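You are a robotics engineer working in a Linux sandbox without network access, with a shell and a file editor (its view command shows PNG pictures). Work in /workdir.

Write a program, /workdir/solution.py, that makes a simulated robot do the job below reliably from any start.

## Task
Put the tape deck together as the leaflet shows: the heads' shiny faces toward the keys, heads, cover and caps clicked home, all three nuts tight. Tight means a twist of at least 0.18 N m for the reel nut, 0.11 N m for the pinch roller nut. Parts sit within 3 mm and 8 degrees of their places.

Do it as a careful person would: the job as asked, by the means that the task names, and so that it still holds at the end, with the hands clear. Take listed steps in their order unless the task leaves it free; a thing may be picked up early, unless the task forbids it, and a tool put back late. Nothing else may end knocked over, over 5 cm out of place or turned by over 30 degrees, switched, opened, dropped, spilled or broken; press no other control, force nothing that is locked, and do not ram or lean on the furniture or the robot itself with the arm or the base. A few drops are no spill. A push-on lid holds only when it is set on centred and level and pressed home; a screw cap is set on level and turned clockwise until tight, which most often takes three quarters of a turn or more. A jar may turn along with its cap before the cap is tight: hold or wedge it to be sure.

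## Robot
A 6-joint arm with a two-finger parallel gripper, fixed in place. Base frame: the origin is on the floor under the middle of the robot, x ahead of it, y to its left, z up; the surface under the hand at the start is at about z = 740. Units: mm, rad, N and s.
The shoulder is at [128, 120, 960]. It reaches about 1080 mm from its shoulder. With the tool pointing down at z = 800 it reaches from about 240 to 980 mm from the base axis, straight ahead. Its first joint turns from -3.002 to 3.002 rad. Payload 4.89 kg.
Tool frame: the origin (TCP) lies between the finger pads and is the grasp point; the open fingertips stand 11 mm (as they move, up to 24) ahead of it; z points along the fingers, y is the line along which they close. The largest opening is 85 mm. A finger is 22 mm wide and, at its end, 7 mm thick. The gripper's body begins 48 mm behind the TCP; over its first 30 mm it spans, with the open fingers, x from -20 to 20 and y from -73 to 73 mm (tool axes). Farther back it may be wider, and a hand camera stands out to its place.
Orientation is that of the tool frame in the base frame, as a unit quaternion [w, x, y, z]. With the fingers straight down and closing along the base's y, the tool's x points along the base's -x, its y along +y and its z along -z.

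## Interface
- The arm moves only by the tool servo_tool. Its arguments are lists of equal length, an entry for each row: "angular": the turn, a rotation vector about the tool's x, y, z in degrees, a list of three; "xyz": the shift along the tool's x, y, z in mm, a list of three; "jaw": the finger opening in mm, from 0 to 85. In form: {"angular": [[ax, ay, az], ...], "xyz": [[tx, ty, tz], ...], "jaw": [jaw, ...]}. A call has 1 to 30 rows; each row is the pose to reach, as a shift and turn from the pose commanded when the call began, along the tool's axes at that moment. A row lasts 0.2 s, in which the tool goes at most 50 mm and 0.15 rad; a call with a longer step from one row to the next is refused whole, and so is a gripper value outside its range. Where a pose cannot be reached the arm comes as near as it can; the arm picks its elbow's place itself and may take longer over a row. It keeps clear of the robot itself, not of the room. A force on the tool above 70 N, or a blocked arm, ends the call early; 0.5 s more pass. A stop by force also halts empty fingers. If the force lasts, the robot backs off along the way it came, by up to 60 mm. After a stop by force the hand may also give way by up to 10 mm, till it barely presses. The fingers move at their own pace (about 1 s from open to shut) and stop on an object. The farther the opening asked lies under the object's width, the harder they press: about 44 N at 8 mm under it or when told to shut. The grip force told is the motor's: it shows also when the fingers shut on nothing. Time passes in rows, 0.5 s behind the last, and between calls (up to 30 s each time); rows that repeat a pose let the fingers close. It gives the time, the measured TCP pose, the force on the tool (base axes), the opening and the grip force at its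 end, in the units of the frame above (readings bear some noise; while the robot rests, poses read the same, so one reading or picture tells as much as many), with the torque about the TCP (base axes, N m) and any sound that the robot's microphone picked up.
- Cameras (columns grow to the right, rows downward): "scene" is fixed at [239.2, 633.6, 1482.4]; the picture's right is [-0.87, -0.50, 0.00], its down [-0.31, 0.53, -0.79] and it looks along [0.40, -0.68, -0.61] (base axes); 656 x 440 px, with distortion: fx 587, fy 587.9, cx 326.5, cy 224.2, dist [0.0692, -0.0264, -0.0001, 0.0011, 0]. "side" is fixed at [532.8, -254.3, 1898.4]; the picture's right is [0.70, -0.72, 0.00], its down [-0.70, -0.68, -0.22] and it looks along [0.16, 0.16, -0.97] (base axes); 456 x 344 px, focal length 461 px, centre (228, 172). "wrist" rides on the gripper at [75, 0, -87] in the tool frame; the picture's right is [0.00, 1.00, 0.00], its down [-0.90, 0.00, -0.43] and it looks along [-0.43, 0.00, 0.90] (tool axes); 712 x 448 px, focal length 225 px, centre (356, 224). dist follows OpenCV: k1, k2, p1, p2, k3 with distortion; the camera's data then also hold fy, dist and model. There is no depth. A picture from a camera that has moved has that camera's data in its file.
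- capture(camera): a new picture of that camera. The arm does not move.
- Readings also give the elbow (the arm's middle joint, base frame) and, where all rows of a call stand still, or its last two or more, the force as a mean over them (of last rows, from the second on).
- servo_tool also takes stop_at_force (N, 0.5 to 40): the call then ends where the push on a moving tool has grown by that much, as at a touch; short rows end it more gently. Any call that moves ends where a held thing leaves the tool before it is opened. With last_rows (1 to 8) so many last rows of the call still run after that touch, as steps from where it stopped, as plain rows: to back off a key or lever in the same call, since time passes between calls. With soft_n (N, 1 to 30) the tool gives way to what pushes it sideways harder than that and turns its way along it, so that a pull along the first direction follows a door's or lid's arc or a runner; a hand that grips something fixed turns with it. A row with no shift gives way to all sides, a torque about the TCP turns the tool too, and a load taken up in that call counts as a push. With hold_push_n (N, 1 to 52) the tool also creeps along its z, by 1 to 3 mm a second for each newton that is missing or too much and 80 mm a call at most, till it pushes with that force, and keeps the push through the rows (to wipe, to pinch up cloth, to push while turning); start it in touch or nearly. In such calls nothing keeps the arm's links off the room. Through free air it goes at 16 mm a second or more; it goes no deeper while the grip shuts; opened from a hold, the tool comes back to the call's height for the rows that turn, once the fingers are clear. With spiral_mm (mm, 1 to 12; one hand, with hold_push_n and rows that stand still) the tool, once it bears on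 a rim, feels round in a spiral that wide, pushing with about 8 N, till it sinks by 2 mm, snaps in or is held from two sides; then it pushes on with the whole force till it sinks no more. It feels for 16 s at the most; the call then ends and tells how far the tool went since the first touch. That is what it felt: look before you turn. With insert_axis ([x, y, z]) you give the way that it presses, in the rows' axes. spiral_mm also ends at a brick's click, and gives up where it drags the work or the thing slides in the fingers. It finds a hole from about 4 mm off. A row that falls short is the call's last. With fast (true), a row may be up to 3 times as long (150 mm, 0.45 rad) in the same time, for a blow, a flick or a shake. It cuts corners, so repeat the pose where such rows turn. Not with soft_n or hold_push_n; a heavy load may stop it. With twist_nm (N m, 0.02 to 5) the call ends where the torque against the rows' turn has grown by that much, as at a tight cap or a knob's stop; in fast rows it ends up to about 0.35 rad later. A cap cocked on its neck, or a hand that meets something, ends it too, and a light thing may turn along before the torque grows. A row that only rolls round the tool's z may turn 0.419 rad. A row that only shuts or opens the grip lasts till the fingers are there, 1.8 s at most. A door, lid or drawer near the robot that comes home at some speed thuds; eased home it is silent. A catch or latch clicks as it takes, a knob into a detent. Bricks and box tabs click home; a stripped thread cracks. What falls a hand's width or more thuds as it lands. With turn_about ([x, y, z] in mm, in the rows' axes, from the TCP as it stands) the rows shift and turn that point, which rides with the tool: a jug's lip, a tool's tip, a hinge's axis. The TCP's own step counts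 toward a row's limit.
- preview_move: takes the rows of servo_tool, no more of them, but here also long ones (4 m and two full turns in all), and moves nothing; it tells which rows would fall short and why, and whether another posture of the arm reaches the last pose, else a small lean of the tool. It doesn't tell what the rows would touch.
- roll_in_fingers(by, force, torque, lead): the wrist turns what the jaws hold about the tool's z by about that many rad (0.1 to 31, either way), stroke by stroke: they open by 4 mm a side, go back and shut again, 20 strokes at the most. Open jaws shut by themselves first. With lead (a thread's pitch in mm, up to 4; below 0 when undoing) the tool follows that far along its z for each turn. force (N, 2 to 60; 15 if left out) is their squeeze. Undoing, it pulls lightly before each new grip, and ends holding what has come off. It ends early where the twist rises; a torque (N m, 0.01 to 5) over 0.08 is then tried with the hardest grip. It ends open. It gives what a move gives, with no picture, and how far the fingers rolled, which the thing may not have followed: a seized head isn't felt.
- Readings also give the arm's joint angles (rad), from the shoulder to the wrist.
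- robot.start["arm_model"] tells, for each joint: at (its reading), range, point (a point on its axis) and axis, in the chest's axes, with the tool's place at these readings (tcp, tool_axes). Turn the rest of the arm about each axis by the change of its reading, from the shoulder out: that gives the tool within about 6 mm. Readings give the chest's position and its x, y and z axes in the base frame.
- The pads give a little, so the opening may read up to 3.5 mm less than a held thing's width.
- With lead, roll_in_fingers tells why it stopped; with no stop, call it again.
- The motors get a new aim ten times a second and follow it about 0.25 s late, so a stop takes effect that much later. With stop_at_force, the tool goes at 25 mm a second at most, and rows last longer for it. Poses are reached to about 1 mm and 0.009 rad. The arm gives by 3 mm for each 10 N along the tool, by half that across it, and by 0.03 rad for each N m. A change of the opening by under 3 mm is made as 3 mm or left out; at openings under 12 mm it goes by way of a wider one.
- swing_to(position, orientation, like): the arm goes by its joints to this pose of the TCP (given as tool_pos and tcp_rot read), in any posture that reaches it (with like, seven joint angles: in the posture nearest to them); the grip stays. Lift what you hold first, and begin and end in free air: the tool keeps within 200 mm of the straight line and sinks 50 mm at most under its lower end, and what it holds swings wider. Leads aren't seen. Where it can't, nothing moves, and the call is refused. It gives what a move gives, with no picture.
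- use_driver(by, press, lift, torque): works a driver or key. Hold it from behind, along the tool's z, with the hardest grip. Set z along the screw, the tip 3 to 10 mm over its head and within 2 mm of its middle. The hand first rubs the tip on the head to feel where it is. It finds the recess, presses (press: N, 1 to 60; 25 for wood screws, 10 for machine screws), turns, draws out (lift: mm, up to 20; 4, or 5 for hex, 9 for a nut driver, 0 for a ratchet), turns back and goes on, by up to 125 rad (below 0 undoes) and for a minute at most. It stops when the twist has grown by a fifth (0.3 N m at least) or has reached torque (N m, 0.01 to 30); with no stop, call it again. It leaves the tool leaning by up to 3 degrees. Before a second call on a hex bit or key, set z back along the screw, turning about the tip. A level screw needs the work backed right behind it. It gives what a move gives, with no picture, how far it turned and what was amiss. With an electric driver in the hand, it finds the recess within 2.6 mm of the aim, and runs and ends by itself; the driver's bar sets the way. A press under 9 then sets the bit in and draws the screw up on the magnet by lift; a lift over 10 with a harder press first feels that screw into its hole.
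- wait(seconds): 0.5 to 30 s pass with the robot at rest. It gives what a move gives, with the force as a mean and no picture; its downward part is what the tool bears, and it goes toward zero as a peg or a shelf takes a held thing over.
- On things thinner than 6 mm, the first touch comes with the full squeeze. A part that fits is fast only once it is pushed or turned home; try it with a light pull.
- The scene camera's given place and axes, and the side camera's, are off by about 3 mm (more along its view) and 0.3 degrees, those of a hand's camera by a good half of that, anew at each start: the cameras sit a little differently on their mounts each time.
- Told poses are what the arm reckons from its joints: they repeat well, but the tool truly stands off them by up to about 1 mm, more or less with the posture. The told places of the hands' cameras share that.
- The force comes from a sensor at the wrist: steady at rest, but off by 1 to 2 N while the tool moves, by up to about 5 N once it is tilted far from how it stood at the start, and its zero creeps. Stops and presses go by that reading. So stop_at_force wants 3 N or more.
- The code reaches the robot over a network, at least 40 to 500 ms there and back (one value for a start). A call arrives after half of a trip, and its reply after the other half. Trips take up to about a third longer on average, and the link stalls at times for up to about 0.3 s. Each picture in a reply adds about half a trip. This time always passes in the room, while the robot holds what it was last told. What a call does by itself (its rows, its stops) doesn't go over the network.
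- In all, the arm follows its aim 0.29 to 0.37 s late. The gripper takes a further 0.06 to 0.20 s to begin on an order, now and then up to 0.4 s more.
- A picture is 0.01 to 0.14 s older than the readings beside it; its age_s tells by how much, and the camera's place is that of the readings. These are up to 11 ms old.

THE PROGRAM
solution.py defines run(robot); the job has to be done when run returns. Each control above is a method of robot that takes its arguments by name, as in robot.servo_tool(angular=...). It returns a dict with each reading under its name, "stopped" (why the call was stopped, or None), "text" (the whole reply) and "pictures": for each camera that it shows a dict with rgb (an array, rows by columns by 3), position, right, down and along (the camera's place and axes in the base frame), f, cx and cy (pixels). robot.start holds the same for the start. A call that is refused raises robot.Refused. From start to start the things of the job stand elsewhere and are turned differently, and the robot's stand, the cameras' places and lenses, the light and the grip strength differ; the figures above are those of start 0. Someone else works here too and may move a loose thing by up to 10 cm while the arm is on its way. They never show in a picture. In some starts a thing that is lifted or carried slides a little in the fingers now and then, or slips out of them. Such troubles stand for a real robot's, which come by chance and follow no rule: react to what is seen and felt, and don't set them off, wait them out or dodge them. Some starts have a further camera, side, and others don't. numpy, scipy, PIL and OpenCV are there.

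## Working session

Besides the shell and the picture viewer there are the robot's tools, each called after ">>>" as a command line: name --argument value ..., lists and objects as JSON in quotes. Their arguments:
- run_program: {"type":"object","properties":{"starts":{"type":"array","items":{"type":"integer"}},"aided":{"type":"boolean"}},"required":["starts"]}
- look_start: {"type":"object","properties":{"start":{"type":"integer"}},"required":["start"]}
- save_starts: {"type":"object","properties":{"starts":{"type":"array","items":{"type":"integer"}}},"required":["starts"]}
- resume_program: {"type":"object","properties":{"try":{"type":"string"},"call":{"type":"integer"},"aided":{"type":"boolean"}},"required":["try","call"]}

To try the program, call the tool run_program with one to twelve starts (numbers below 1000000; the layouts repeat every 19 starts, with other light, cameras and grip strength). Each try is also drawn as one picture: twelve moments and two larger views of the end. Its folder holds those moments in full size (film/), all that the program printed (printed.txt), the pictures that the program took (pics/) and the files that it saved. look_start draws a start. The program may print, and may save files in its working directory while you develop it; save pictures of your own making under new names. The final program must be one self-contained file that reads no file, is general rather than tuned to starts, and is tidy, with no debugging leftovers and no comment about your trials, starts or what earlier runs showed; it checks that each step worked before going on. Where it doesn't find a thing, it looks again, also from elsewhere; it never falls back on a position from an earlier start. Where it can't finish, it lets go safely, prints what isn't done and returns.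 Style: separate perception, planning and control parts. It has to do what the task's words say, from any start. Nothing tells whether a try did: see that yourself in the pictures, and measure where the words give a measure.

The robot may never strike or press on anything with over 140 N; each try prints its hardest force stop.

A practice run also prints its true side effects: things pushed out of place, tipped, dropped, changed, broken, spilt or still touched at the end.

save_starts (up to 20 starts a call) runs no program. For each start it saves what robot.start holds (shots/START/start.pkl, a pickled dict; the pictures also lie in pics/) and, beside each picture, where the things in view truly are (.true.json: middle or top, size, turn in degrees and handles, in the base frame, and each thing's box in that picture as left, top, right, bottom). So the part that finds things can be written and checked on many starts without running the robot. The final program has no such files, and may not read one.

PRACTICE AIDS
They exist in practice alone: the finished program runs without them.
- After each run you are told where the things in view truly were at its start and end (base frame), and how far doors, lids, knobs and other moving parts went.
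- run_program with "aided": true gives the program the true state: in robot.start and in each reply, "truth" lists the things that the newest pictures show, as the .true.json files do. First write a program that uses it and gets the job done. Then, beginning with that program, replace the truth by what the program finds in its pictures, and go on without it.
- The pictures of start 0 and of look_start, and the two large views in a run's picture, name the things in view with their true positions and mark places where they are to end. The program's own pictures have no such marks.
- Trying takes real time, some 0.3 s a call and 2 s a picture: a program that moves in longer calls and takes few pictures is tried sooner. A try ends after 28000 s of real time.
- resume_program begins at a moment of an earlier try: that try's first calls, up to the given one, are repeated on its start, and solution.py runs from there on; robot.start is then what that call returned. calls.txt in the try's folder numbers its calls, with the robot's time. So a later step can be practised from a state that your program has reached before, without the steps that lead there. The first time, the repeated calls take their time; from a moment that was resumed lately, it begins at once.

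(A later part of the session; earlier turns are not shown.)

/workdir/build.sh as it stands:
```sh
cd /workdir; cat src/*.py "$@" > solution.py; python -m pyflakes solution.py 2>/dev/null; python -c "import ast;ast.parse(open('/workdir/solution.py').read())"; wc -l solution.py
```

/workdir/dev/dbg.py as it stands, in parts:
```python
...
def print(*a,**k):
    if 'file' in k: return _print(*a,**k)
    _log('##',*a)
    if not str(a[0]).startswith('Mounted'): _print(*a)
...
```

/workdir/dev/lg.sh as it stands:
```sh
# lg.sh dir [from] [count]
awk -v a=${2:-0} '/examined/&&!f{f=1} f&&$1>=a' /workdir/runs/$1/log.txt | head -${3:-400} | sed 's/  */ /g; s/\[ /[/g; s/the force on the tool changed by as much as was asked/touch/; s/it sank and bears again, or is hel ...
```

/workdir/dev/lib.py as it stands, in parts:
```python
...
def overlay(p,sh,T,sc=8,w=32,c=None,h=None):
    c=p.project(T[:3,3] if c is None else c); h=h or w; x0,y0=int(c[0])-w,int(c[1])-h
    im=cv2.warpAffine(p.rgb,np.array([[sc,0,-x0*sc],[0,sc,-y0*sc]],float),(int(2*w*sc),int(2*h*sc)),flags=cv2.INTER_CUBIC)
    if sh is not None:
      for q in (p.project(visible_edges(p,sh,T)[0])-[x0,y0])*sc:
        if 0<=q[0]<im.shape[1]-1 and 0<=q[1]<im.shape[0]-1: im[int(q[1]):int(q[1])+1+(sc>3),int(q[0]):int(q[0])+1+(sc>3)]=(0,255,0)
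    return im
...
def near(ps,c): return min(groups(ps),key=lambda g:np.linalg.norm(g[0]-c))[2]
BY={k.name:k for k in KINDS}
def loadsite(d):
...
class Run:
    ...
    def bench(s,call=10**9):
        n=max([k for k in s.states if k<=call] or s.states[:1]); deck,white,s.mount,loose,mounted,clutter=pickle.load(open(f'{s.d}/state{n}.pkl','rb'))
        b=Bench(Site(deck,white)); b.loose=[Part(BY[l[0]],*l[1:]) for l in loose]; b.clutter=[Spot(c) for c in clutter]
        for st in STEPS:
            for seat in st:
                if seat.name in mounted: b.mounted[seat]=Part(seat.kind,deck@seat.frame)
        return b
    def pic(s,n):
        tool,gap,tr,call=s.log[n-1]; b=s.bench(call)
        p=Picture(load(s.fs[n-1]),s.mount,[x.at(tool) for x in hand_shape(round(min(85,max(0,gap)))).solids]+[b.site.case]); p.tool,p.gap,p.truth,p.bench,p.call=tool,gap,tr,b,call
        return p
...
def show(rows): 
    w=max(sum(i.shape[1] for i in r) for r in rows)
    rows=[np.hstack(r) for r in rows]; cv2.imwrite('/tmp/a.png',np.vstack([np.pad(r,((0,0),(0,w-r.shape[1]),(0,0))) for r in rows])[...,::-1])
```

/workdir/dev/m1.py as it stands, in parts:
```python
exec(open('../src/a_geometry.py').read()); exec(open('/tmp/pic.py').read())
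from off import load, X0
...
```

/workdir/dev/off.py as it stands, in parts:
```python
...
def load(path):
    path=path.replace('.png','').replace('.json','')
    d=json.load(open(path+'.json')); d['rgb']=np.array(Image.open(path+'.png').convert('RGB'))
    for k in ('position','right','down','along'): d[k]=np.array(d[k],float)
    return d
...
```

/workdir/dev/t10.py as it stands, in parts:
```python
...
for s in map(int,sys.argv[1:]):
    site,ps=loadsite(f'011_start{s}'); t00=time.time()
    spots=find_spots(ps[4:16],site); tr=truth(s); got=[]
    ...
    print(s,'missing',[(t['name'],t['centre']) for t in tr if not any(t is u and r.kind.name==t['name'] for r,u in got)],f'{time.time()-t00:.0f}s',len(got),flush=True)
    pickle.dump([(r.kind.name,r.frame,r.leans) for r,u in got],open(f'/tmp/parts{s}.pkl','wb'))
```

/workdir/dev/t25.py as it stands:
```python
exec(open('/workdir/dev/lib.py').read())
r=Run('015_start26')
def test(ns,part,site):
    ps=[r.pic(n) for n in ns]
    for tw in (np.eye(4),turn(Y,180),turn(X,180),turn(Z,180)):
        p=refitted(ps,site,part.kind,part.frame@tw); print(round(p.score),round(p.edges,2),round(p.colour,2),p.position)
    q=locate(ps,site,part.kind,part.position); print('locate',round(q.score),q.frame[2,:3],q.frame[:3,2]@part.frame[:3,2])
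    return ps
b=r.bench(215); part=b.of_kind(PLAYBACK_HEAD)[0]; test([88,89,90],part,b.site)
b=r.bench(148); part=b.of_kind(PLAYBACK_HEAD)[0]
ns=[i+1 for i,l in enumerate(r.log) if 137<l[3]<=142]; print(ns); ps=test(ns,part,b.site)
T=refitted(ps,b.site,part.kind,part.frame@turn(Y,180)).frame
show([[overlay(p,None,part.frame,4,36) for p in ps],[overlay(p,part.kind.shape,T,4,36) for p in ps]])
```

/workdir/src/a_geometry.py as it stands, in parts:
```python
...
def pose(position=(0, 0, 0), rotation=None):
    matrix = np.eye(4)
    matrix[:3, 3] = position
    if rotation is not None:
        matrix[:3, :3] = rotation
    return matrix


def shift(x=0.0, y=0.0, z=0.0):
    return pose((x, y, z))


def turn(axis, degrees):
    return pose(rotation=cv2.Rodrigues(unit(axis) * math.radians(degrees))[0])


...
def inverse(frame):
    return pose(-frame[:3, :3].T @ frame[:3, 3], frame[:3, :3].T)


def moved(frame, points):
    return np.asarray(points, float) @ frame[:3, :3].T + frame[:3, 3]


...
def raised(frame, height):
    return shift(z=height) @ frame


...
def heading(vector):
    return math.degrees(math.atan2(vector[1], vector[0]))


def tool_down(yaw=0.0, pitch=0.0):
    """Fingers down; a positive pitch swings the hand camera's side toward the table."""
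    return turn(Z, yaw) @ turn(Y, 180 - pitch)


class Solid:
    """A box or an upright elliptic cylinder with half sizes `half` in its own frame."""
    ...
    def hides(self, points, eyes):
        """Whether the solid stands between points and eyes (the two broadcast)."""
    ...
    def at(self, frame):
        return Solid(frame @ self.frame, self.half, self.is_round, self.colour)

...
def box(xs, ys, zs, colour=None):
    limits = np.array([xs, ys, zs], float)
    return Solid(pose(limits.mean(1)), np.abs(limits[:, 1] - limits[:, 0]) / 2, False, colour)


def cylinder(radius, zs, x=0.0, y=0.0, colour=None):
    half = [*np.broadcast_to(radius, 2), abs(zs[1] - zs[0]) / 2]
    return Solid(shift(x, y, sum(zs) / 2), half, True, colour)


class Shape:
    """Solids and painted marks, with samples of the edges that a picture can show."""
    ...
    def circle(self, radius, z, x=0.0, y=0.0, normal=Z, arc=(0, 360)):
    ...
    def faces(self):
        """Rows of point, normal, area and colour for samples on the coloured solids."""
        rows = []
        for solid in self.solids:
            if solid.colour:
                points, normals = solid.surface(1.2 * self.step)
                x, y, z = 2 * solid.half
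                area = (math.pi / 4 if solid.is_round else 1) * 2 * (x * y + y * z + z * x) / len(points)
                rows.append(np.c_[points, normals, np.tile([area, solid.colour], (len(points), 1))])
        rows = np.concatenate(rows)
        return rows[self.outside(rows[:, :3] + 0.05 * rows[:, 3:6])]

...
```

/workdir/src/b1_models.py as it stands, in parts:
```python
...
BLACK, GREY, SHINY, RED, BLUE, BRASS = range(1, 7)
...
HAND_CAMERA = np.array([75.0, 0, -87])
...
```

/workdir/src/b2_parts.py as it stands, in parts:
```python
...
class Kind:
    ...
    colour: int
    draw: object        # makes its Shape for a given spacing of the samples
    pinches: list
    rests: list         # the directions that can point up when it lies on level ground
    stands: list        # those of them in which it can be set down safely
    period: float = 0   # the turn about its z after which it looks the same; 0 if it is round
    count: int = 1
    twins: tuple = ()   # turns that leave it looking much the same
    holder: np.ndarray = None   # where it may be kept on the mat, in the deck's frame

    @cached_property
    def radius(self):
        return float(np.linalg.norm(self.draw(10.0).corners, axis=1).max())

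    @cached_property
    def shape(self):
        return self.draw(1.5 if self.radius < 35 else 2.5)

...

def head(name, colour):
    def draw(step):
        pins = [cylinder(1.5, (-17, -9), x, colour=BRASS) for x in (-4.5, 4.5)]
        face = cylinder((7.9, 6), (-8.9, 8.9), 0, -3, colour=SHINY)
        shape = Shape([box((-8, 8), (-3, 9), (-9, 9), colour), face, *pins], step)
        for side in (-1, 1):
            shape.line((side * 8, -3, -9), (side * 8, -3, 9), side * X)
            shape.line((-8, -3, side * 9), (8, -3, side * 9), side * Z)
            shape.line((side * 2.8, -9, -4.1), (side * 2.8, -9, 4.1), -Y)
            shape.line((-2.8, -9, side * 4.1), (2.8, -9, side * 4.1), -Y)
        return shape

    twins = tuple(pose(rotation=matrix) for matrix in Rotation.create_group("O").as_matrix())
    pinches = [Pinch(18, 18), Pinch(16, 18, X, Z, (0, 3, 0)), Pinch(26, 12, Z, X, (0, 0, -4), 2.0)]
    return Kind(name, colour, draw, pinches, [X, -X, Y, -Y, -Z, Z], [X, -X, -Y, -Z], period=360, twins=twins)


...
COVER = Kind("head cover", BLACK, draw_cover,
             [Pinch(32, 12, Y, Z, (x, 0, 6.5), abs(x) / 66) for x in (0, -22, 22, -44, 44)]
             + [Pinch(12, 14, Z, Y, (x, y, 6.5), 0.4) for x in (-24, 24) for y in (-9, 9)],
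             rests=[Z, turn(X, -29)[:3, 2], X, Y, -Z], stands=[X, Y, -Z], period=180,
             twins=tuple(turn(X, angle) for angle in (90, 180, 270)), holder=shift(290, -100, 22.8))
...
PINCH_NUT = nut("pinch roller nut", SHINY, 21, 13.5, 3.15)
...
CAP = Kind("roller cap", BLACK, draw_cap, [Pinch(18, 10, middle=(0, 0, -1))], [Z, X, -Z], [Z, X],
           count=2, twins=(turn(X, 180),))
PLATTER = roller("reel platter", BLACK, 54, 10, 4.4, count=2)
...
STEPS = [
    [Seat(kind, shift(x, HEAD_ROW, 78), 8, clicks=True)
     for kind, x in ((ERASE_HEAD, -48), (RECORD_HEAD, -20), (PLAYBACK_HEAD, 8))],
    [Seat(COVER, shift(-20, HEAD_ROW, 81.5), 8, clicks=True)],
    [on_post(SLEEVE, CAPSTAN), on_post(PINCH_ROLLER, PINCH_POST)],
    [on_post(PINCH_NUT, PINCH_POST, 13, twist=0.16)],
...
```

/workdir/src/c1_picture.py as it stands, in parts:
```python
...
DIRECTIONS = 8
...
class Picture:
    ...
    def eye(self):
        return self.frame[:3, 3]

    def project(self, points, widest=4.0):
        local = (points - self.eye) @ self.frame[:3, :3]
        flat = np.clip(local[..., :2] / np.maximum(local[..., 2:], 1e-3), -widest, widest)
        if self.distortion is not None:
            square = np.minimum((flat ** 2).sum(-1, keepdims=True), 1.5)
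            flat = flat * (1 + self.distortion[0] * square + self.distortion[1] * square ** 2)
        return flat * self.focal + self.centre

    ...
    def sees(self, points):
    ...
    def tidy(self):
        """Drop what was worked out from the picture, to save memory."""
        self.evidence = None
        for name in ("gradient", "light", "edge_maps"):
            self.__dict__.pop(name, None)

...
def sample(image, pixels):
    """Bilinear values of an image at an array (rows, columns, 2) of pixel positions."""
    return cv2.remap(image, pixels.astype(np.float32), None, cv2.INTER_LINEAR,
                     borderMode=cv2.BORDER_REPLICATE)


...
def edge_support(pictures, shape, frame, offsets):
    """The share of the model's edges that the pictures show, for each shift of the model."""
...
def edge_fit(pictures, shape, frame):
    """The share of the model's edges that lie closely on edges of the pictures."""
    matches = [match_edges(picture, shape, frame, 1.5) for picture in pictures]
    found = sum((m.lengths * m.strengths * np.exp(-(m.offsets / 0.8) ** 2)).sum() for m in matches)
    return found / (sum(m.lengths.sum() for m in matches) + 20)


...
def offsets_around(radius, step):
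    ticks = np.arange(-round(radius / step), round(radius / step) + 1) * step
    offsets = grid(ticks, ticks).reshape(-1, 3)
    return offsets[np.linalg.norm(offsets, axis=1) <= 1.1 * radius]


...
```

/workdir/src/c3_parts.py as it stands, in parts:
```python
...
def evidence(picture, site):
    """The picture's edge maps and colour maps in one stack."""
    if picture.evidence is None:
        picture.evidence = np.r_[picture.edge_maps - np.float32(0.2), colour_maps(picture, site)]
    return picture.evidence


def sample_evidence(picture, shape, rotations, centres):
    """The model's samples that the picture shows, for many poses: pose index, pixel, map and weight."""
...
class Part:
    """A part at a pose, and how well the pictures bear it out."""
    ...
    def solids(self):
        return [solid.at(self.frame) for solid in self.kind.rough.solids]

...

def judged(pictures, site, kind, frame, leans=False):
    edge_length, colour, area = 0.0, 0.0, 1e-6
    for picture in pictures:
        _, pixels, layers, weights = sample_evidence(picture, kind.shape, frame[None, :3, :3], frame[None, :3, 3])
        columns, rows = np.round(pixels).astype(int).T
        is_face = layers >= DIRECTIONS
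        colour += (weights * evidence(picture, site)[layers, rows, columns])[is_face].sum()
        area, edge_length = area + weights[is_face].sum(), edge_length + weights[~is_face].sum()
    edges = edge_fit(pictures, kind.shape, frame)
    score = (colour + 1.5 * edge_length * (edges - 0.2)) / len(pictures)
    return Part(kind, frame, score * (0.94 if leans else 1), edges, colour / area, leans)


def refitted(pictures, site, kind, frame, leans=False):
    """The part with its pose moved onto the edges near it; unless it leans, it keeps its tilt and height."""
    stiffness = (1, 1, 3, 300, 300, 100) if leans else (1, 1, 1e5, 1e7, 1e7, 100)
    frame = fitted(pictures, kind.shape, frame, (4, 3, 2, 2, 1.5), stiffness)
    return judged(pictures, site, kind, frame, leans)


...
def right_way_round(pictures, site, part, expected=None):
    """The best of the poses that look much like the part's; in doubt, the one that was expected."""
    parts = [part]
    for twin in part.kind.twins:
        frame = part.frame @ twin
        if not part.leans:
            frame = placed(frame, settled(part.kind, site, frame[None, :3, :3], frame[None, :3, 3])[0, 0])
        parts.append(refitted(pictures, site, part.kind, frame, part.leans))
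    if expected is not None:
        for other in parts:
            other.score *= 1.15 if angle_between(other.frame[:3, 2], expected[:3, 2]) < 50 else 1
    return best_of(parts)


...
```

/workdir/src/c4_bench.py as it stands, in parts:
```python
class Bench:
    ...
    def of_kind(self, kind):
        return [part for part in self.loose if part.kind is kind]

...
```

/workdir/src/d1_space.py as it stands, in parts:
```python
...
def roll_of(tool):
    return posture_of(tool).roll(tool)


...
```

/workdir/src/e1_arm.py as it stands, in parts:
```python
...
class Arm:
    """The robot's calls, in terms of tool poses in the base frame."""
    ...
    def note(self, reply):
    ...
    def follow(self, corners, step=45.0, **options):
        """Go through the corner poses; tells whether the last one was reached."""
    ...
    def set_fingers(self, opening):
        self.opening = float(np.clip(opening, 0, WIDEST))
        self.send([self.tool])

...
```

View /tmp/a.png

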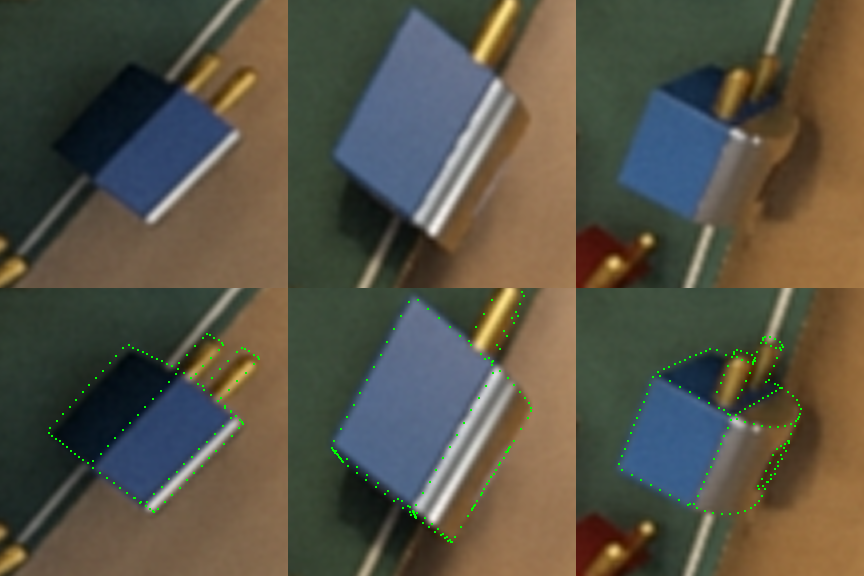

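```bash
cd /workdir; echo 46; sh dev/lg.sh 015_start46 | grep -B7 -A2 "## Again" | grep -v "deck\|examined\|travel failed" | cut -c1-170 | head -48; echo 93;  sh dev/lg.sh 015_start93 | tail -22 | cut -c1-170 | head -19
```

```text
46
185 on_seat 1 [0. -0.1 0. ] e0.62 c0.00 pic 78 err[-0.5 1.4 0. ] tilt0
185 ## Mounted: playback head
185 PLAN record head [491.9 164.2 748. ] up[10. -0. 0.] s133 e0.53 c0.64 -> [394.4 291.3 748. ] up[1. 0. 0.] lean 5>5 tip[-3. 0. 0.3] cost 20.7 cpu 71
188 there True record head [491.9 163.5 748. ] up[10. -0. 0.] s126 e0.55 c0.36 pic 79 err[-1. 0.7 0. ] tilt90
191 took gap 18.0
192 t 389.8 [408.5 274.6 790.7] F [0.4 0.6 -0.5] gap 0.0 r 29: the held thing left the tool 
192 ## Again: the record head left the fingers
207 add record head [408.6 269.7 749. ] up[0. 0. -10.] s108 e0.44 c0.56 True
207 PLAN record head [408.6 269.7 749. ] up[0. 0. -10.] s108 e0.44 c0.56 -> [394.4 291.3 748. ] up[1. 0. 0.] lean 35>55 tip[3.6 0. 0.1] cost 29.4 cpu 81
210 there True record head [409.2 268.8 749. ] up[0. 0. -10.] s184 e0.70 c0.67 pic 87 err[-0.4 0.7 0. ] tilt180
213 took gap 18.0
214 t 434.7 [414.5 291.6 789.1] F [-1.3 -0.2 2.7] gap 0.0 r 20: the held thing left the tool 
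214 ## Again: the record head left the fingers
235 add record head [387.2 294.3 748. ] up[10. 0. -0.] s103 e0.43 c0.60 True
--
350 roll False [613.4 -43.6 857.6] 15.708 6 864.9
351 t 887.9 [612.9 -43.9 857.5] F [0. 1.1 -0.4] gap 31.2 the twist at the wrist rose to the torque asked for 0.663
351 roll True [612.9 -43.9 857.5] 0.663 2 887.9
353 on_seat 1 [0.1 -0. -0. ] e0.58 c0.00 pic 123 
353 ## Mounted: pinch roller nut
353 PLAN guide roller [548.9 453. 747.1] up[-0. -0. 10.] s96 e0.57 c0.18 -> left guide roller up[-0. -0. 1.] lean 0>0 tip[0. 0. -4.] cost 2.2 cpu 110
356 there False guide roller [548.8 452.6 747.1] up[-0. -0. 10.] s9 e0.41 c-0.81 pic 124 err[-1.1 1. 0.1] tilt0
356 ## Again: the guide roller has moved
363 add guide roller [549. 453. 747.1] up[0. 0. 10.] s109 e0.52 c0.38 True
363 PLAN guide roller [549. 453. 747.1] up[0. 0. 10.] s109 e0.52 c0.38 -> left guide roller up[-0. -0. 1.] lean 0>0 tip[0. 0. -4.] cost 2.2 cpu 111
--
386 inhand [0. 0.5 -0.6] 1 e0.56 c-0.47 pic 132 err[-0.7 0.6 1. ] tilt0
388 t 960.9 [494.5 -229.3 769.5] F [0.4 0.1 -0.6] gap 23.5 r 13: touch 
388 lower [-0. -0.2 0.7]
397 add guide roller [494.7 -228.7 747.1] up[0. 0. 10.] s148 e0.59 c0.74 True
397 PLAN guide roller [494.7 -228.7 747.1] up[0. 0. 10.] s148 e0.59 c0.74 -> right guide roller up[-0. -0. 1.] lean 0>0 tip[0. 0. -4.] cost 2.2 cpu 113
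401 there False guide roller [494.5 -228.5 747.1] up[0. 0. 10.] s35 e0.49 c-0.66 pic 136 err[-0.3 1.3 0.1] tilt0
401 ## Again: the guide roller has moved
408 add guide roller [494.6 -228.7 747.1] up[-0. -0. 10.] s129 e0.59 c0.42 True
408 PLAN guide roller [494.6 -228.7 747.1] up[-0. -0. 10.] s129 e0.59 c0.42 -> right guide roller up[-0. -0. 1.] lean 0>0 tip[0. 0. -4.] cost 2.2 cpu 114
--
432 t 1052.2 [635.1 155.2 851.1] F [-0.4 -2.3 5.2] gap 17.5 snap r 8: sank [-0.3, -0.5, -0.9] 
432 push 9 {'spiral_mm': 2.5} at [-0.1 -1.7 -0.7]
435 on_seat 1 [0. 0.2 0.7] e0.59 c0.09 pic 145 err[-0.3 1.4 0.7] tilt0
435 ## Mounted: left roller cap
435 PLAN roller cap [611.6 -338.7 755. ] up[0. 0. -10.] s86 e0.54 c0.59 -> [494.7 -348.7 749.4] up[1. 0. -0.] lean 20>60 tip[2.8 0. 0. ] cost 34.5 cpu 122
438 there True roller cap [611.5 -337.9 755. ] up[0. 0. -10.] s97 e0.57 c0.65 pic 146 err[-0.4 1.3 -0. ] tilt0
440 t 1071.5 [607.9 -327.4 782.9] F [-0.3 1.2 3.1] gap 0.0 r 1: the held thing left the tool 
442 ## Again: the fingers did not get hold of the roller cap
449 add roller cap [610.8 -341.5 755. ] up[0. 0. -10.] s88 e0.48 c0.61 True
449 PLAN roller cap [610.8 -341.5 755. ] up[0. 0. -10.] s88 e0.48 c0.61 -> [494.7 -348.7 749.4] up[1. 0. -0.] lean 20>60 tip[2.8 0. 0. ] cost 34.5 cpu 128
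93
305 ## Mounted: right guide roller
305 PLAN roller cap [425.9 149.3 746. ] up[-0. -0. 10.] s107 e0.58 c0.67 -> left roller cap up[-0. -0. 1.] lean 0>0 tip[0. 0. -3.] cost 3.2 cpu 86
307 there True roller cap [426. 150. 746.] up[-0. -0. 10.] s109 e0.57 c0.72 pic 105 err[-0.1 1.3 0. ] tilt0
310 took gap 17.5
312 inhand [-0.2 0.2 -1. ] -1 e0.47 c0.39 pic 106 err[-0.3 -0.7 -0.7] tilt0
312 deck [0.1 -0.4]
314 t 821.2 [634.5 106.4 858.7] F [0.6 -0.4 1. ] gap 17.5 r 9: touch 
314 lower [-0.3 -0.4 5.3]
315 t 824.0 [634.9 104.8 851.9] F [-0.2 -1. 5.8] gap 17.5 snap r 8: sank [0.1, -1.1, -6.1] 
315 push 9 {'spiral_mm': 2.5} at [0.2 -2. -1.5]
318 on_seat 1 [0. 0.2 1. ] e0.49 c0.00 pic 107 err[-0.2 1.3 1. ] tilt0
318 ## Mounted: left roller cap
318 PLAN roller cap [512.8 -341.1 746. ] up[0. 0. -10.] s110 e0.66 c0.64 -> [494.6 -378.7 749.4] up[1. 0. -0.] lean 20>60 tip[2.8 0. 0. ] cost 34.5 cpu 91
321 there True roller cap [513.2 -341.9 746. ] up[0. 0. -10.] s127 e0.73 c0.63 pic 108 err[-0.2 1.9 0. ] tilt180
324 took gap 17.5
326 inhand [-0.3 1.3 0.3] 0 e0.50 c0.65 pic 109 err[-0. 1.3 1.7] tilt100
326 deck [0. 0.]
326 ## Again: the roller cap slid too far in the fingers
326 ## Stopped: there is no place to set the roller cap down
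```

```bash
cd /workdir; echo 68; sh dev/lg.sh 015_start68 | awk '/Mounted: erase/{f=1} /Mounted: record/{exit} f' | grep -v "deck\|examined\|travel failed" | cut -c1-170 | head -38; for s in 0 21 46 68 93; do echo -n "$s: "; grep -o "snap $\|pressed.*\|Mounted: .*\(head\|cap\|cover\)$" runs/015_start$s/log.txt | tr '\n' ' ' | sed 's/Mounted: //g'; echo; done
```

```text
68
176 ## Mounted: erase head
176 PLAN record head [555.6 268.2 757.7] up[10. -0. -0.] s129 e0.56 c0.54 leans -> [553.9 409.8 748. ] up[1. 0. 0.] lean 11>10 tip[1. 0.2 -4. ] cost 22.1 cpu 76
179 there True record head [555.4 267.9 757.7] up[10. -0. -0.] s104 e0.51 c0.61 pic 79 err[-1. -0.6 0.8] tilt90
182 took gap 25.9
184 inhand [-0.7 -0.7 -1.7] 0 e0.53 c0.59 pic 80 err[-1.5 -0.3 -0.3] tilt89
186 lower [0.2 0.1 -0.8]
195 add record head [554.4 409.4 748. ] up[10. -0. 0.] s122 e0.44 c0.71 True
195 PLAN record head [554.4 409.4 748. ] up[10. -0. 0.] s122 e0.44 c0.71 -> record head up[-0. -0. 1.] lean 50>40 tip[2.9 0. -1.2] cost 10.3 cpu 79
198 there False record head [556.4 411.4 748. ] up[10. -0. -0.] s133 e0.63 c0.76 pic 84 err[-1.2 -0.6 0. ] tilt90
198 ## Again: the record head has moved
205 add record head [554.2 409.7 748. ] up[10. 0. -0.] s140 e0.46 c0.78 True
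205 PLAN record head [554.2 409.7 748. ] up[10. 0. -0.] s140 e0.46 c0.78 -> record head up[-0. -0. 1.] lean 50>40 tip[2.9 0. -1.2] cost 10.3 cpu 81
208 there False record head [556.8 411.1 748. ] up[10. 0. -0.] s143 e0.67 c0.79 pic 88 err[-1.4 -0.3 0. ] tilt90
208 ## Again: the record head has moved
215 add record head [554. 409.8 748. ] up[10. 0. -0.] s117 e0.40 c0.76 True
215 PLAN record head [554. 409.8 748. ] up[10. 0. -0.] s117 e0.40 c0.76 -> record head up[-0. -0. 1.] lean 50>40 tip[2.9 0. -1.2] cost 10.3 cpu 83
218 there False record head [557.2 411.5 748. ] up[10. 0. -0.] s139 e0.64 c0.85 pic 92 err[-1.5 -0.3 0. ] tilt90
218 ## Again: the record head has moved
225 add record head [554. 409.8 748. ] up[10. -0. -0.] s121 e0.42 c0.75 True
225 PLAN record head [554. 409.8 748. ] up[10. -0. -0.] s121 e0.42 c0.75 -> record head up[-0. -0. 1.] lean 50>40 tip[2.9 0. -1.2] cost 10.3 cpu 85
228 there False record head [556.8 410.6 748. ] up[10. 0. -0.] s135 e0.63 c0.81 pic 96 err[-1.5 -0.2 0. ] tilt90
228 ## Again: the record head has moved
235 add record head [554.2 409.7 748. ] up[10. 0. -0.] s107 e0.38 c0.74 True
235 PLAN record head [554.2 409.7 748. ] up[10. 0. -0.] s107 e0.38 c0.74 -> record head up[-0. -0. 1.] lean 50>40 tip[2.9 0. -1.2] cost 10.3 cpu 87
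238 there False record head [557.1 411.4 748. ] up[10. 0. -0.] s150 e0.69 c0.82 pic 100 err[-1.4 -0.3 0. ] tilt90
238 ## Again: the record head has moved
245 add record head [554.2 409.6 748. ] up[10. -0. -0.] s129 e0.43 c0.75 True
245 PLAN record head [554.2 409.6 748. ] up[10. -0. -0.] s129 e0.43 c0.75 -> record head up[-0. -0. 1.] lean 50>40 tip[2.9 0. -1.2] cost 10.3 cpu 89
248 there True record head [556.3 410.8 748. ] up[10. -0. -0.] s128 e0.61 c0.79 pic 104 err[-1.4 -0.4 0. ] tilt90
251 took gap 17.9
252 t 477.4 [581. 189.5 892.2] F [-0.1 2.4 0.2] gap 0.0 thud r 15: the held thing left the tool 
252 ## Again: the record head left the fingers
267 add record head [474.1 317.5 748. ] up[-10. 0. -0.] s110 e0.43 c0.68 True
267 PLAN record head [474.1 317.5 748. ] up[-10. 0. -0.] s110 e0.43 c0.68 -> record head up[-0. -0. 1.] lean 55>35 tip[-1.7 0. 2.5] cost 15.6 cpu 95
270 there True record head [474.3 317.9 748. ] up[-10. 0. -0.] s131 e0.59 c0.54 pic 112 err[-0.6 -0.1 0. ] tilt90
273 took gap 17.9
275 inhand [-1.1 -0.1 1.7] -1 e0.38 c-0.26 pic 113 err[-0.2 0.3 1.1] tilt2
277 t 525.5 [632.6 -34.4 854.1] F [0.5 -1. 1.8] gap 17.9 r 10: touch 
0: pressed ['snap'] erase head pressed ['snap'] record head playback head head cover 
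21: erase head record head playback head pressed ['snap'] head cover left roller cap right roller cap 
46: erase head playback head pressed ['snap'] record head head cover left roller cap right roller cap 
68: erase head record head pressed ['snap'] playback head head cover 
93: erase head record head playback head head cover left roller cap 
```

```bash
cd /workdir; for s in 0 21 46 68 93; do echo -n "$s: "; grep -o " snap \|pressed.*\|Mounted: .*\(head\|cap\|cover\)$" runs/015_start$s/log.txt | tr '\n' ' ' | sed 's/Mounted: //g; s/  */ /g'; echo; done; sh dev/lg.sh 015_start46 449 40 | grep "PLAN\|add\|Mounted\|Again\|inhand" | head -12 | cut -c1-160; cat > dev/t26.py <<'EOF'
exec(open('/workdir/dev/lib.py').read())
rows=[]
for d,call,idx in (('015_start46',449,0),('015_start93',318,0)):
    r=Run(d); b=r.bench(call); part=b.of_kind(CAP)[0]
    ns=[i+1 for i,l in enumerate(r.log) if l[3]<=call and np.linalg.norm((l[0]@pose(HAND_CAMERA))[:3,3]-part.position)<175][-4:]
    ps=[r.pic(n) for n in ns]; rows.append([np.clip(255*(overlay(p,None,part.frame,5,25)/160.)**0.7,0,255).astype(np.uint8) for p in ps])
    for tw in (np.eye(4),turn(X,180)):
        q=refitted(ps[-3:],b.site,CAP,part.frame@tw); print(d,q.frame[2,2].round(),round(q.score),round(q.edges,2),round(q.colour,2))
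r=Run('015_start93'); b=r.bench(305); part=[p for p in b.of_kind(CAP) if p.frame[2,2]>0][0]
ns=[i+1 for i,l in enumerate(r.log) if l[3]<=309 and np.linalg.norm((l[0]@pose(HAND_CAMERA))[:3,3]-part.position)<185][-4:]
rows.append([np.clip(255*(overlay(r.pic(n),None,part.frame,5,25)/160.)**0.7,0,255).astype(np.uint8) for n in ns])
show(rows)
EOF
python dev/t26.py
```

```text
0:  snap pressed ['snap'] erase head snap pressed ['snap'] record head snap playback head snap head cover 
21:  snap erase head snap record head snap playback head snap pressed ['snap'] head cover snap left roller cap snap right roller cap 
46:  snap erase head snap playback head snap pressed ['snap'] record head snap head cover snap left roller cap snap right roller cap 
68:  snap erase head snap record head snap pressed ['snap'] playback head snap head cover 
93:  snap erase head snap record head snap playback head snap head cover snap left roller cap 
449 add roller cap [610.8 -341.5 755. ] up[0. 0. -10.] s88 e0.48 c0.61 True
449 PLAN roller cap [610.8 -341.5 755. ] up[0. 0. -10.] s88 e0.48 c0.61 -> [494.7 -348.7 749.4] up[1. 0. -0.] lean 20>60 tip[2.8 0. 0. ] cost 34.5 cpu 128
459 inhand [-0.7 0.3 3.8] -5 e0.35 c0.65 pic 151 err[-0.1 0.6 2.5] tilt80
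471 add roller cap [496.9 -349.6 748.8] up[10. -0. 0.] s76 e0.48 c0.59 True
471 PLAN roller cap [496.9 -349.6 748.8] up[10. -0. 0.] s76 e0.48 c0.59 -> [494.7 -348.7 749.2] up[0. 0. 1.] lean 45>20 tip[1.4 0. -3.8] cost 18.1 cpu 136
479 inhand [-0.2 0.3 1.4] 0 e0.55 c0.52 pic 156 err[0.3 0.9 1.4] tilt25
490 add roller cap [497.2 -347.8 746. ] up[0. 0. 10.] s100 e0.52 c0.45 True
490 PLAN roller cap [497.2 -347.8 746. ] up[0. 0. 10.] s100 e0.52 c0.45 -> right roller cap up[-0. -0. 1.] lean 0>0 tip[0. 0. -3.] cost 3.2 cpu 138
498 inhand [-0.7 0. 0. ] 0 e0.68 c0.39 pic 161 err[-0.6 0.1 0. ] tilt0
504 ## Mounted: right roller cap
504 PLAN reel platter [716.4 253.5 754.1] up[0. 0. 10.] s360 e0.58 c0.65 -> left reel platter up[-0. -0. 1.] lean 0>0 tip[0. 0. -3.] cost 3.5 cpu 143
513 inhand [-0.6 0.9 1. ] 0 e0.58 c-0.34 pic 164 err[-0.3 0.4 1.4] tilt1
015_start46 -1.0 76 0.48 0.61
015_start46 1.0 93 0.54 0.54
015_start93 -1.0 85 0.55 0.64
015_start93 1.0 45 0.31 0.64
```

View /tmp/a.png

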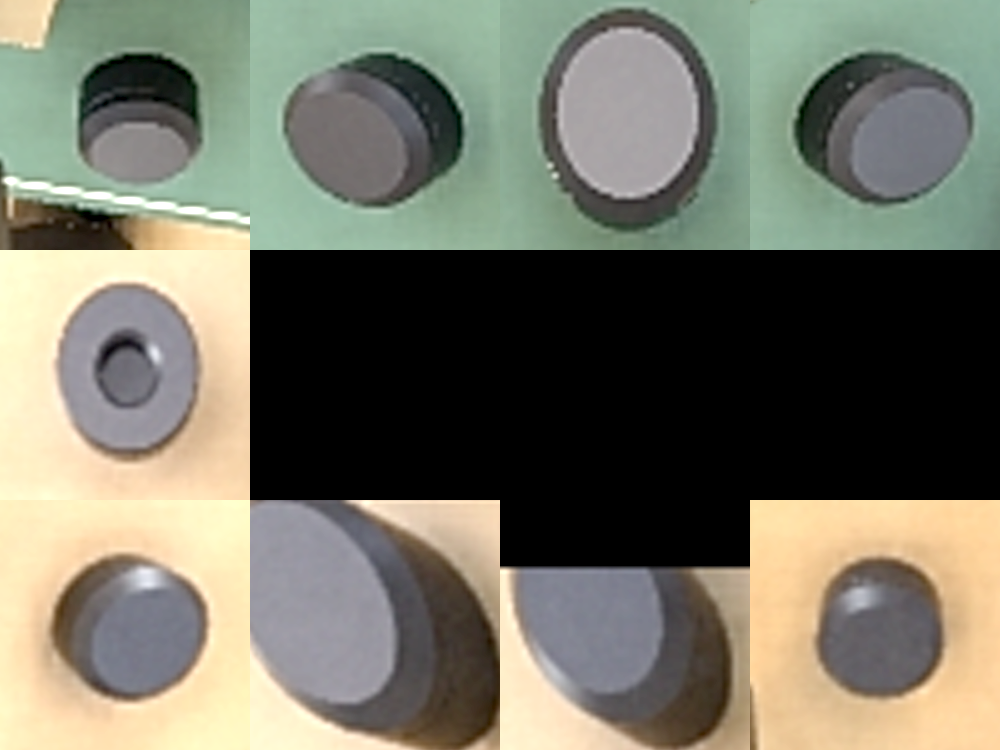

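```bash
cd /workdir; sed -n 1,30p dev/t10.py | cut -c1-220 | head -24; cat > dev/t27.py <<'EOF'
exec(open('/workdir/dev/lib.py').read())
def tell(kind):
    body=[Solid(s.frame,s.half,s.is_round) for s in kind.shape.solids if s.colour!=BRASS]
    if kind.period==360:
        return Shape([cylinder(1.5,(-17,-9),x,colour=BRASS) for x in (-4.5,4.5)],1.5,hidden=body)
    sh=Shape([],1.5,hidden=body)
    if kind is CAP: return sh.circle(3.2,-6,normal=-Z)
    h=13.5 if kind is PINCH_NUT else 17; bore=3.15 if kind is PINCH_NUT else 4.2
    return sh.circle(bore+3.5,-h/2,normal=-Z)
def brass(ps,site,sh,F):
    pts=moved(F,[[x,0,z] for x in (-4.5,4.5) for z in (-12,-14,-16)]); vals=[]
    for p in ps:
        ok=p.sees(pts)&~np.any([s.at(F).hides(pts,p.eye) for s in sh.solids[2:]],0)
        if ok.any():
            px=p.project(pts[ok])[:,None]+offsets_around(2,1)[:,:2]
            vals+=list(sample(evidence(p,site)[DIRECTIONS-1+BRASS],px).max(1))
    return np.mean(vals) if vals else np.nan
for s in map(int,sys.argv[1:]):
    site,ps=loadsite(f'011_start{s}'); out=''
    for n,F,l in pickle.load(open(f'/tmp/parts{s}.pkl','rb')):
        k=BY[n]
        if not k.twins or k is COVER: continue
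        g=near(ps,F[:3,3]); sh=tell(k); row=[]
        for tw in (np.eye(4),turn(Y,180)):
            q=refitted(g,site,k,F@tw,l)
            row+=[round(q.score),round(edge_support(g,sh,q.frame,offsets_around(0.7,0.7)).max(),2)]+([round(brass(g,site,sh,q.frame),1)] if k.period else [])
        out+=f' {n[:9]}{F[2,2]:+.0f}:'+','.join(map(str,row))
        for p in g: p.tidy()
    print(s,out,flush=True)
EOF
python dev/t27.py 0 1 2 3 4 7 > /tmp/o1.txt & python dev/t27.py 8 9 11 13 15 17 > /tmp/o2.txt; wait; cat /tmp/o1.txt /tmp/o2.txt
```

```text
exec(open('/workdir/dev/lib.py').read())
for s in map(int,sys.argv[1:]):
    site,ps=loadsite(f'011_start{s}'); t00=time.time()
    spots=find_spots(ps[4:16],site); tr=truth(s); got=[]
    for c,r,pics in groups(ps):
        sp=min(spots,key=lambda q:np.linalg.norm(q.middle-c)); t0=time.time()
        if np.linalg.norm(sp.middle-c)>15: print('  nospot',c); continue
        for r in recognise(pics,site,sp,[k for k in KINDS for _ in range(k.count)]):
            off={'head':-4,'cover':-4}.get(r.kind.name.split()[-1],0); cc=moved(r.frame,[0,0,off]); tl=angle_between(r.frame[:3,2],Z)
            t=min(tr,key=lambda t:np.linalg.norm(cc-t['centre'])); d=cc-t['centre']; got.append((r,t))
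            if r.kind is PINCH_NUT and np.linalg.norm(d)>15: print('   nut',cc,round(tl),f'{r.score:.0f} {r.edges:.2f} {r.colour:.2f}'); continue
            if t['name']!=r.kind.name or np.linalg.norm(d)>2.6 or abs(tl-t['tilt'])>5 or r.edges+.4*r.colour<0.45:
                print('  ',r.kind.name,'|',t['name'],cc,d,round(tl),t['tilt'],f'{r.score:.0f} {r.edges:.2f} {r.colour:.2f} {time.time()-t0:.1f}s')
        [p.tidy() for p in pics]
    print(s,'missing',[(t['name'],t['centre']) for t in tr if not any(t is u and r.kind.name==t['name'] for r,u in got)],f'{time.time()-t00:.0f}s',len(got),flush=True)
    pickle.dump([(r.kind.name,r.frame,r.leans) for r,u in got],open(f'/tmp/parts{s}.pkl','wb'))
0  pinch rol+1:131,0.0,45,0.16 reel nut+1:221,0.0,88,0.08 roller ca+1:109,0.0,85,0.07 erase hea+0:123,0.71,0.5,111,0.27,-0.9 record he-0:149,0.81,0.7,136,0.1,-1.0 playback -0:142,0.75,0.4,118,0.1,-1.0 reel nut+1:200,0.0,94,0.04 roller ca+1:87,0.0,73,0.04
1  reel nut+1:195,0.0,129,0.27 roller ca+1:98,0.0,81,0.21 pinch rol+1:113,0.0,45,0.38 roller ca+1:100,0.0,79,0.12 playback -0:114,0.73,-0.2,99,0.22,-1.0 erase hea+0:126,0.76,0.5,107,0.23,-1.0 record he+0:122,0.86,0.3,111,0.33,-0.9 reel nut+1:171,0.0,57,0.36
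2  roller ca+1:83,0.0,75,0.2 reel nut+1:191,0.0,87,0.19 pinch rol+1:66,0.0,28,0.25 roller ca+1:98,0.0,48,0.2 erase hea+0:146,0.83,0.7,125,0.19,-1.0 playback -0:130,0.8,0.5,112,0.2,-1.0 record he+0:121,0.73,0.6,103,0.11,-1.0 reel nut+1:207,0.0,85,0.18
3  pinch rol+1:137,0.0,46,0.27 reel nut+1:163,0.0,76,0.07 roller ca+1:116,0.0,85,0.08 playback -0:139,0.8,0.7,115,0.12,-1.0 reel nut+1:194,0.0,93,0.06 roller ca+1:98,0.0,72,0.04 erase hea+0:124,0.77,0.7,106,0.26,-0.9 record he+0:148,0.82,0.7,132,0.29,-0.9
4  reel nut+1:197,0.0,89,0.15 pinch rol+1:52,0.0,17,0.39 reel nut+1:197,0.0,87,0.14 roller ca+1:97,0.0,80,0.1 pinch rol+1:53,0.0,9,0.36 record he-0:119,0.74,0.5,99,0.14,-1.0 playback +0:150,0.87,0.7,121,0.18,-1.0 reel nut+1:186,0.0,89,0.07 erase hea-0:148,0.75,0.7,123,0.05,-1.0 roller ca+1:97,0.0,80,0.07
7  reel nut+1:210,0.0,93,0.14 roller ca+1:114,0.0,84,0.06 pinch rol+1:119,0.0,59,0.3 roller ca+1:123,0.0,91,0.13 record he-0:160,0.9,0.6,130,0.25,-1.0 reel nut+1:217,0.0,88,0.27 erase hea+0:160,0.86,0.7,138,0.14,-1.0 playback +0:166,0.84,0.1,153,0.58,-1.0
8  roller ca+1:105,0.0,75,0.03 reel nut+1:188,0.0,63,0.07 pinch rol-0:22,0.77,67,0.71 roller ca+0:37,0.99,18,0.93 record he-0:135,0.78,0.4,114,0.11,-1.0 erase hea+0:93,0.79,0.5,65,0.1,-1.0 roller ca+1:95,0.0,73,0.05 playback +0:137,0.79,0.5,116,0.15,-1.0 reel nut+1:197,0.0,80,0.04
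9  reel nut+1:158,0.0,61,0.14 roller ca+1:112,0.0,94,0.48 pinch rol+1:119,0.0,46,0.3 erase hea+0:154,0.78,-0.0,133,0.17,-0.9 record he+0:128,0.71,0.8,111,0.12,-1.0 roller ca+1:104,0.0,72,0.04 playback +0:135,0.86,0.7,113,0.1,-1.0 reel nut+1:186,0.0,65,0.08
11  roller ca+0:81,0.94,43,0.71 reel nut+1:154,0.0,69,0.09 pinch rol+1:111,0.0,36,0.37 roller ca+1:92,0.0,87,0.14 playback -0:119,0.72,0.1,94,0.12,-1.0 erase hea+0:126,0.67,0.2,110,0.15,-0.9 record he-0:131,0.87,0.8,111,0.32,-1.0 reel nut+1:163,0.0,60,0.13
13  record he-0:9,0.34,-0.8,8,0.28,-0.8 record he-0:150,0.79,0.7,131,0.19,-1.0 pinch rol+1:127,0.0,57,0.34 roller ca+1:116,0.0,72,0.26 erase hea-0:124,0.76,0.8,108,0.11,-1.0 playback +0:156,0.8,0.5,133,0.18,-1.0 reel nut+1:194,0.0,95,0.16 reel nut+1:219,0.0,88,0.23 roller ca+1:122,0.0,92,0.17
15  roller ca+1:112,0.0,94,0.16 playback -0:138,0.85,0.3,109,0.23,-1.0 roller ca+1:74,0.0,69,0.13 erase hea+0:135,0.8,0.3,113,0.19,-0.9 reel nut+1:189,0.0,79,0.13 record he+0:153,0.81,0.3,125,0.17,-0.9 pinch rol+1:111,0.0,40,0.11 reel nut+1:194,0.0,79,0.19
17  roller ca-1:104,0.93,38,0.0 reel nut+1:193,0.0,76,0.18 roller ca-1:104,0.93,41,0.0 pinch rol+1:112,0.0,35,0.08 roller ca+1:83,0.0,74,0.06 playback +0:134,0.87,0.5,126,0.25,-1.0 record he-0:128,0.79,0.3,112,0.31,-0.9 reel nut+1:198,0.0,79,0.11 erase hea+0:119,0.72,0.7,99,0.15,-1.0
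```

```bash
cd /workdir; cat > dev/ed.py <<'EOF'
def edit(f):
    global s,cur
    cur='/workdir/src/'+f; s=open(cur).read()
def rep(a,b):
    global s
    assert a in s,a
    s=s.replace(a,b,1); open(cur,'w').write(s)
def between(a,b,new):
    global s
    i=s.index(a); j=s.index(b,i) if b else len(s); s=s[:i]+new+s[j:]; open(cur,'w').write(s)
EOF
python - <<'EOF'
exec(open('/workdir/dev/ed.py').read())
edit('b2_parts.py')
rep('''    holder: np.ndarray''','''    telltale: Shape = None      # the small feature that tells those apart
    holder: np.ndarray''')
rep('''def head(name, colour):
    def draw(step):
        pins = [cylinder(1.5, (-17, -9), x, colour=BRASS) for x in (-4.5, 4.5)]
''','''def head(name, colour):
    pins = [cylinder(1.5, (-17, -9), x, colour=BRASS) for x in (-4.5, 4.5)]

    def draw(step):
''')
rep('''period=360, twins=twins)''','''period=360, twins=twins,
                telltale=Shape(pins, 1.5, hidden=[box((-8, 8), (-8, 9), (-9, 9))]))''')
rep('''           count=2, twins=(turn(X, 180),))''','''           count=2, twins=(turn(X, 180),),
           telltale=Shape([], 1.5, hidden=[cylinder(8.8, (-6, 4))]).circle(3.2, -6, normal=-Z))''')
edit('a_geometry.py')
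rep('''        rows = []
        for solid in self.solids:
            if solid.colour:''','''        rows = [np.zeros((0, 8))]
        for solid in self.solids:
            if solid.colour:''')
edit('c3_parts.py')
between('def judged(','def refitted(','''def votes(pictures, site, shape, frame):
    """Summed evidence and weight of the model's edge samples, then of its face samples, per picture."""
    sums = np.zeros(4)
    for picture in pictures:
        _, pixels, layers, weights = sample_evidence(picture, shape, frame[None, :3, :3], frame[None, :3, 3])
        columns, rows = np.round(pixels).astype(int).T
        values, is_face = weights * evidence(picture, site)[layers, rows, columns], layers >= DIRECTIONS
        sums += [values[~is_face].sum(), weights[~is_face].sum(), values[is_face].sum(), weights[is_face].sum()]
    return sums / len(pictures)


def judged(pictures, site, kind, frame, leans=False):
    _, edge_length, colour, area = votes(pictures, site, kind.shape, frame)
    edges = edge_fit(pictures, kind.shape, frame)
    score = colour + 1.5 * edge_length * (edges - 0.2)
    if kind.telltale is not None:
        score += votes(pictures, site, kind.telltale, frame) @ [4, -1.1, 6, 3.6]
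    return Part(kind, frame, score * (0.94 if leans else 1), edges, colour / (area + 1e-6), leans)


''')
rep("other.score *= 1.15","other.score *= 1.1")
EOF
python dev/t25.py; python dev/t26.py
cat > dev/x_nut.py <<'EOF'


def run(robot):
    import pickle
    np.set_printoptions(suppress=True, precision=1, linewidth=200)
    deck,white,mount,*_=pickle.load(open('/workdir/runs/015_start0/state309.pkl','rb')) if False else DATA
    arm=Arm(robot); seat=deck@STEPS[3][0].frame
    def st(tag):
        t=inverse(seat)@arm.tool
        print(tag,'t',arm.reply['time_s'],t[:3,3],'yaw',round(heading(t[:3,1])),'gap',arm.gap,'F',arm.force,np.round(arm.reply['ft_torque'],3).tolist()[2],arm.reply.get('fingers rolled'),arm.reply.get('strokes'),arm.stopped,arm.reply.get('heard'))
    st('start')
    arm.opening=29; arm.set_fingers(29)
    base=arm.tool
    def at(yaw,tip):
        opts=[seat@shift(z=tip+24.1)@tool_down(yaw-90+k) for k in (0,180)]
        return min(opts,key=lambda t:abs(roll_of(t@turn(Z,40))))
    tip=5.5-1.5
    arm.follow([raised(arm.tool,8)]); arm.follow([at(57,tip+8)]); 
    for i in range(36):
        arm.opening=29
        arm.follow([at(57,tip)],step=3); 
        if i<3: st('back')
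        arm.note(robot.roll_in_fingers(by=1.4,force=20,torque=0.16,lead=1.0)); st(f'roll{i}')
        if arm.stopped: break
        tip=max(tip-0.22,-1.5)
    arm.opening=29
    arm.follow([raised(arm.tool,30)],step=10)
EOF
python - <<'EOF'
import pickle,numpy as np
d=pickle.load(open('/workdir/runs/015_start0/state309.pkl','rb'))
open('/workdir/dev/x_data.py','w').write(f'\n\nDATA=(np.array({d[0].tolist()}),np.array({d[1].tolist()}),np.array({d[2].tolist()}))\n')
EOF
sh build.sh dev/x_data.py dev/x_nut.py
```

```text
69 0.49 0.47 [330.64 425.38 748.  ]
165 0.54 0.48 [330.61 425.38 748.  ]
44 0.29 -0.34 [330.38 425.27 748.  ]
-53 0.23 -0.37 [330.43 425.29 748.  ]
locate 164 [ 1. -0. -0.] -0.9999963351559223
[68, 69, 70]
109 0.47 0.54 [299.78 618.64 757.  ]
158 0.46 0.57 [299.76 618.64 757.  ]
60 0.29 -0.25 [300.51 619.23 757.  ]
2 0.25 -0.28 [300.34 619.07 757.  ]
locate 155 [1. 0. 0.] -0.9998096265837361
015_start46 -1.0 39 0.48 0.61
015_start46 1.0 93 0.54 0.54
015_start93 -1.0 116 0.55 0.64
015_start93 1.0 45 0.31 0.64
2197 solution.py
```

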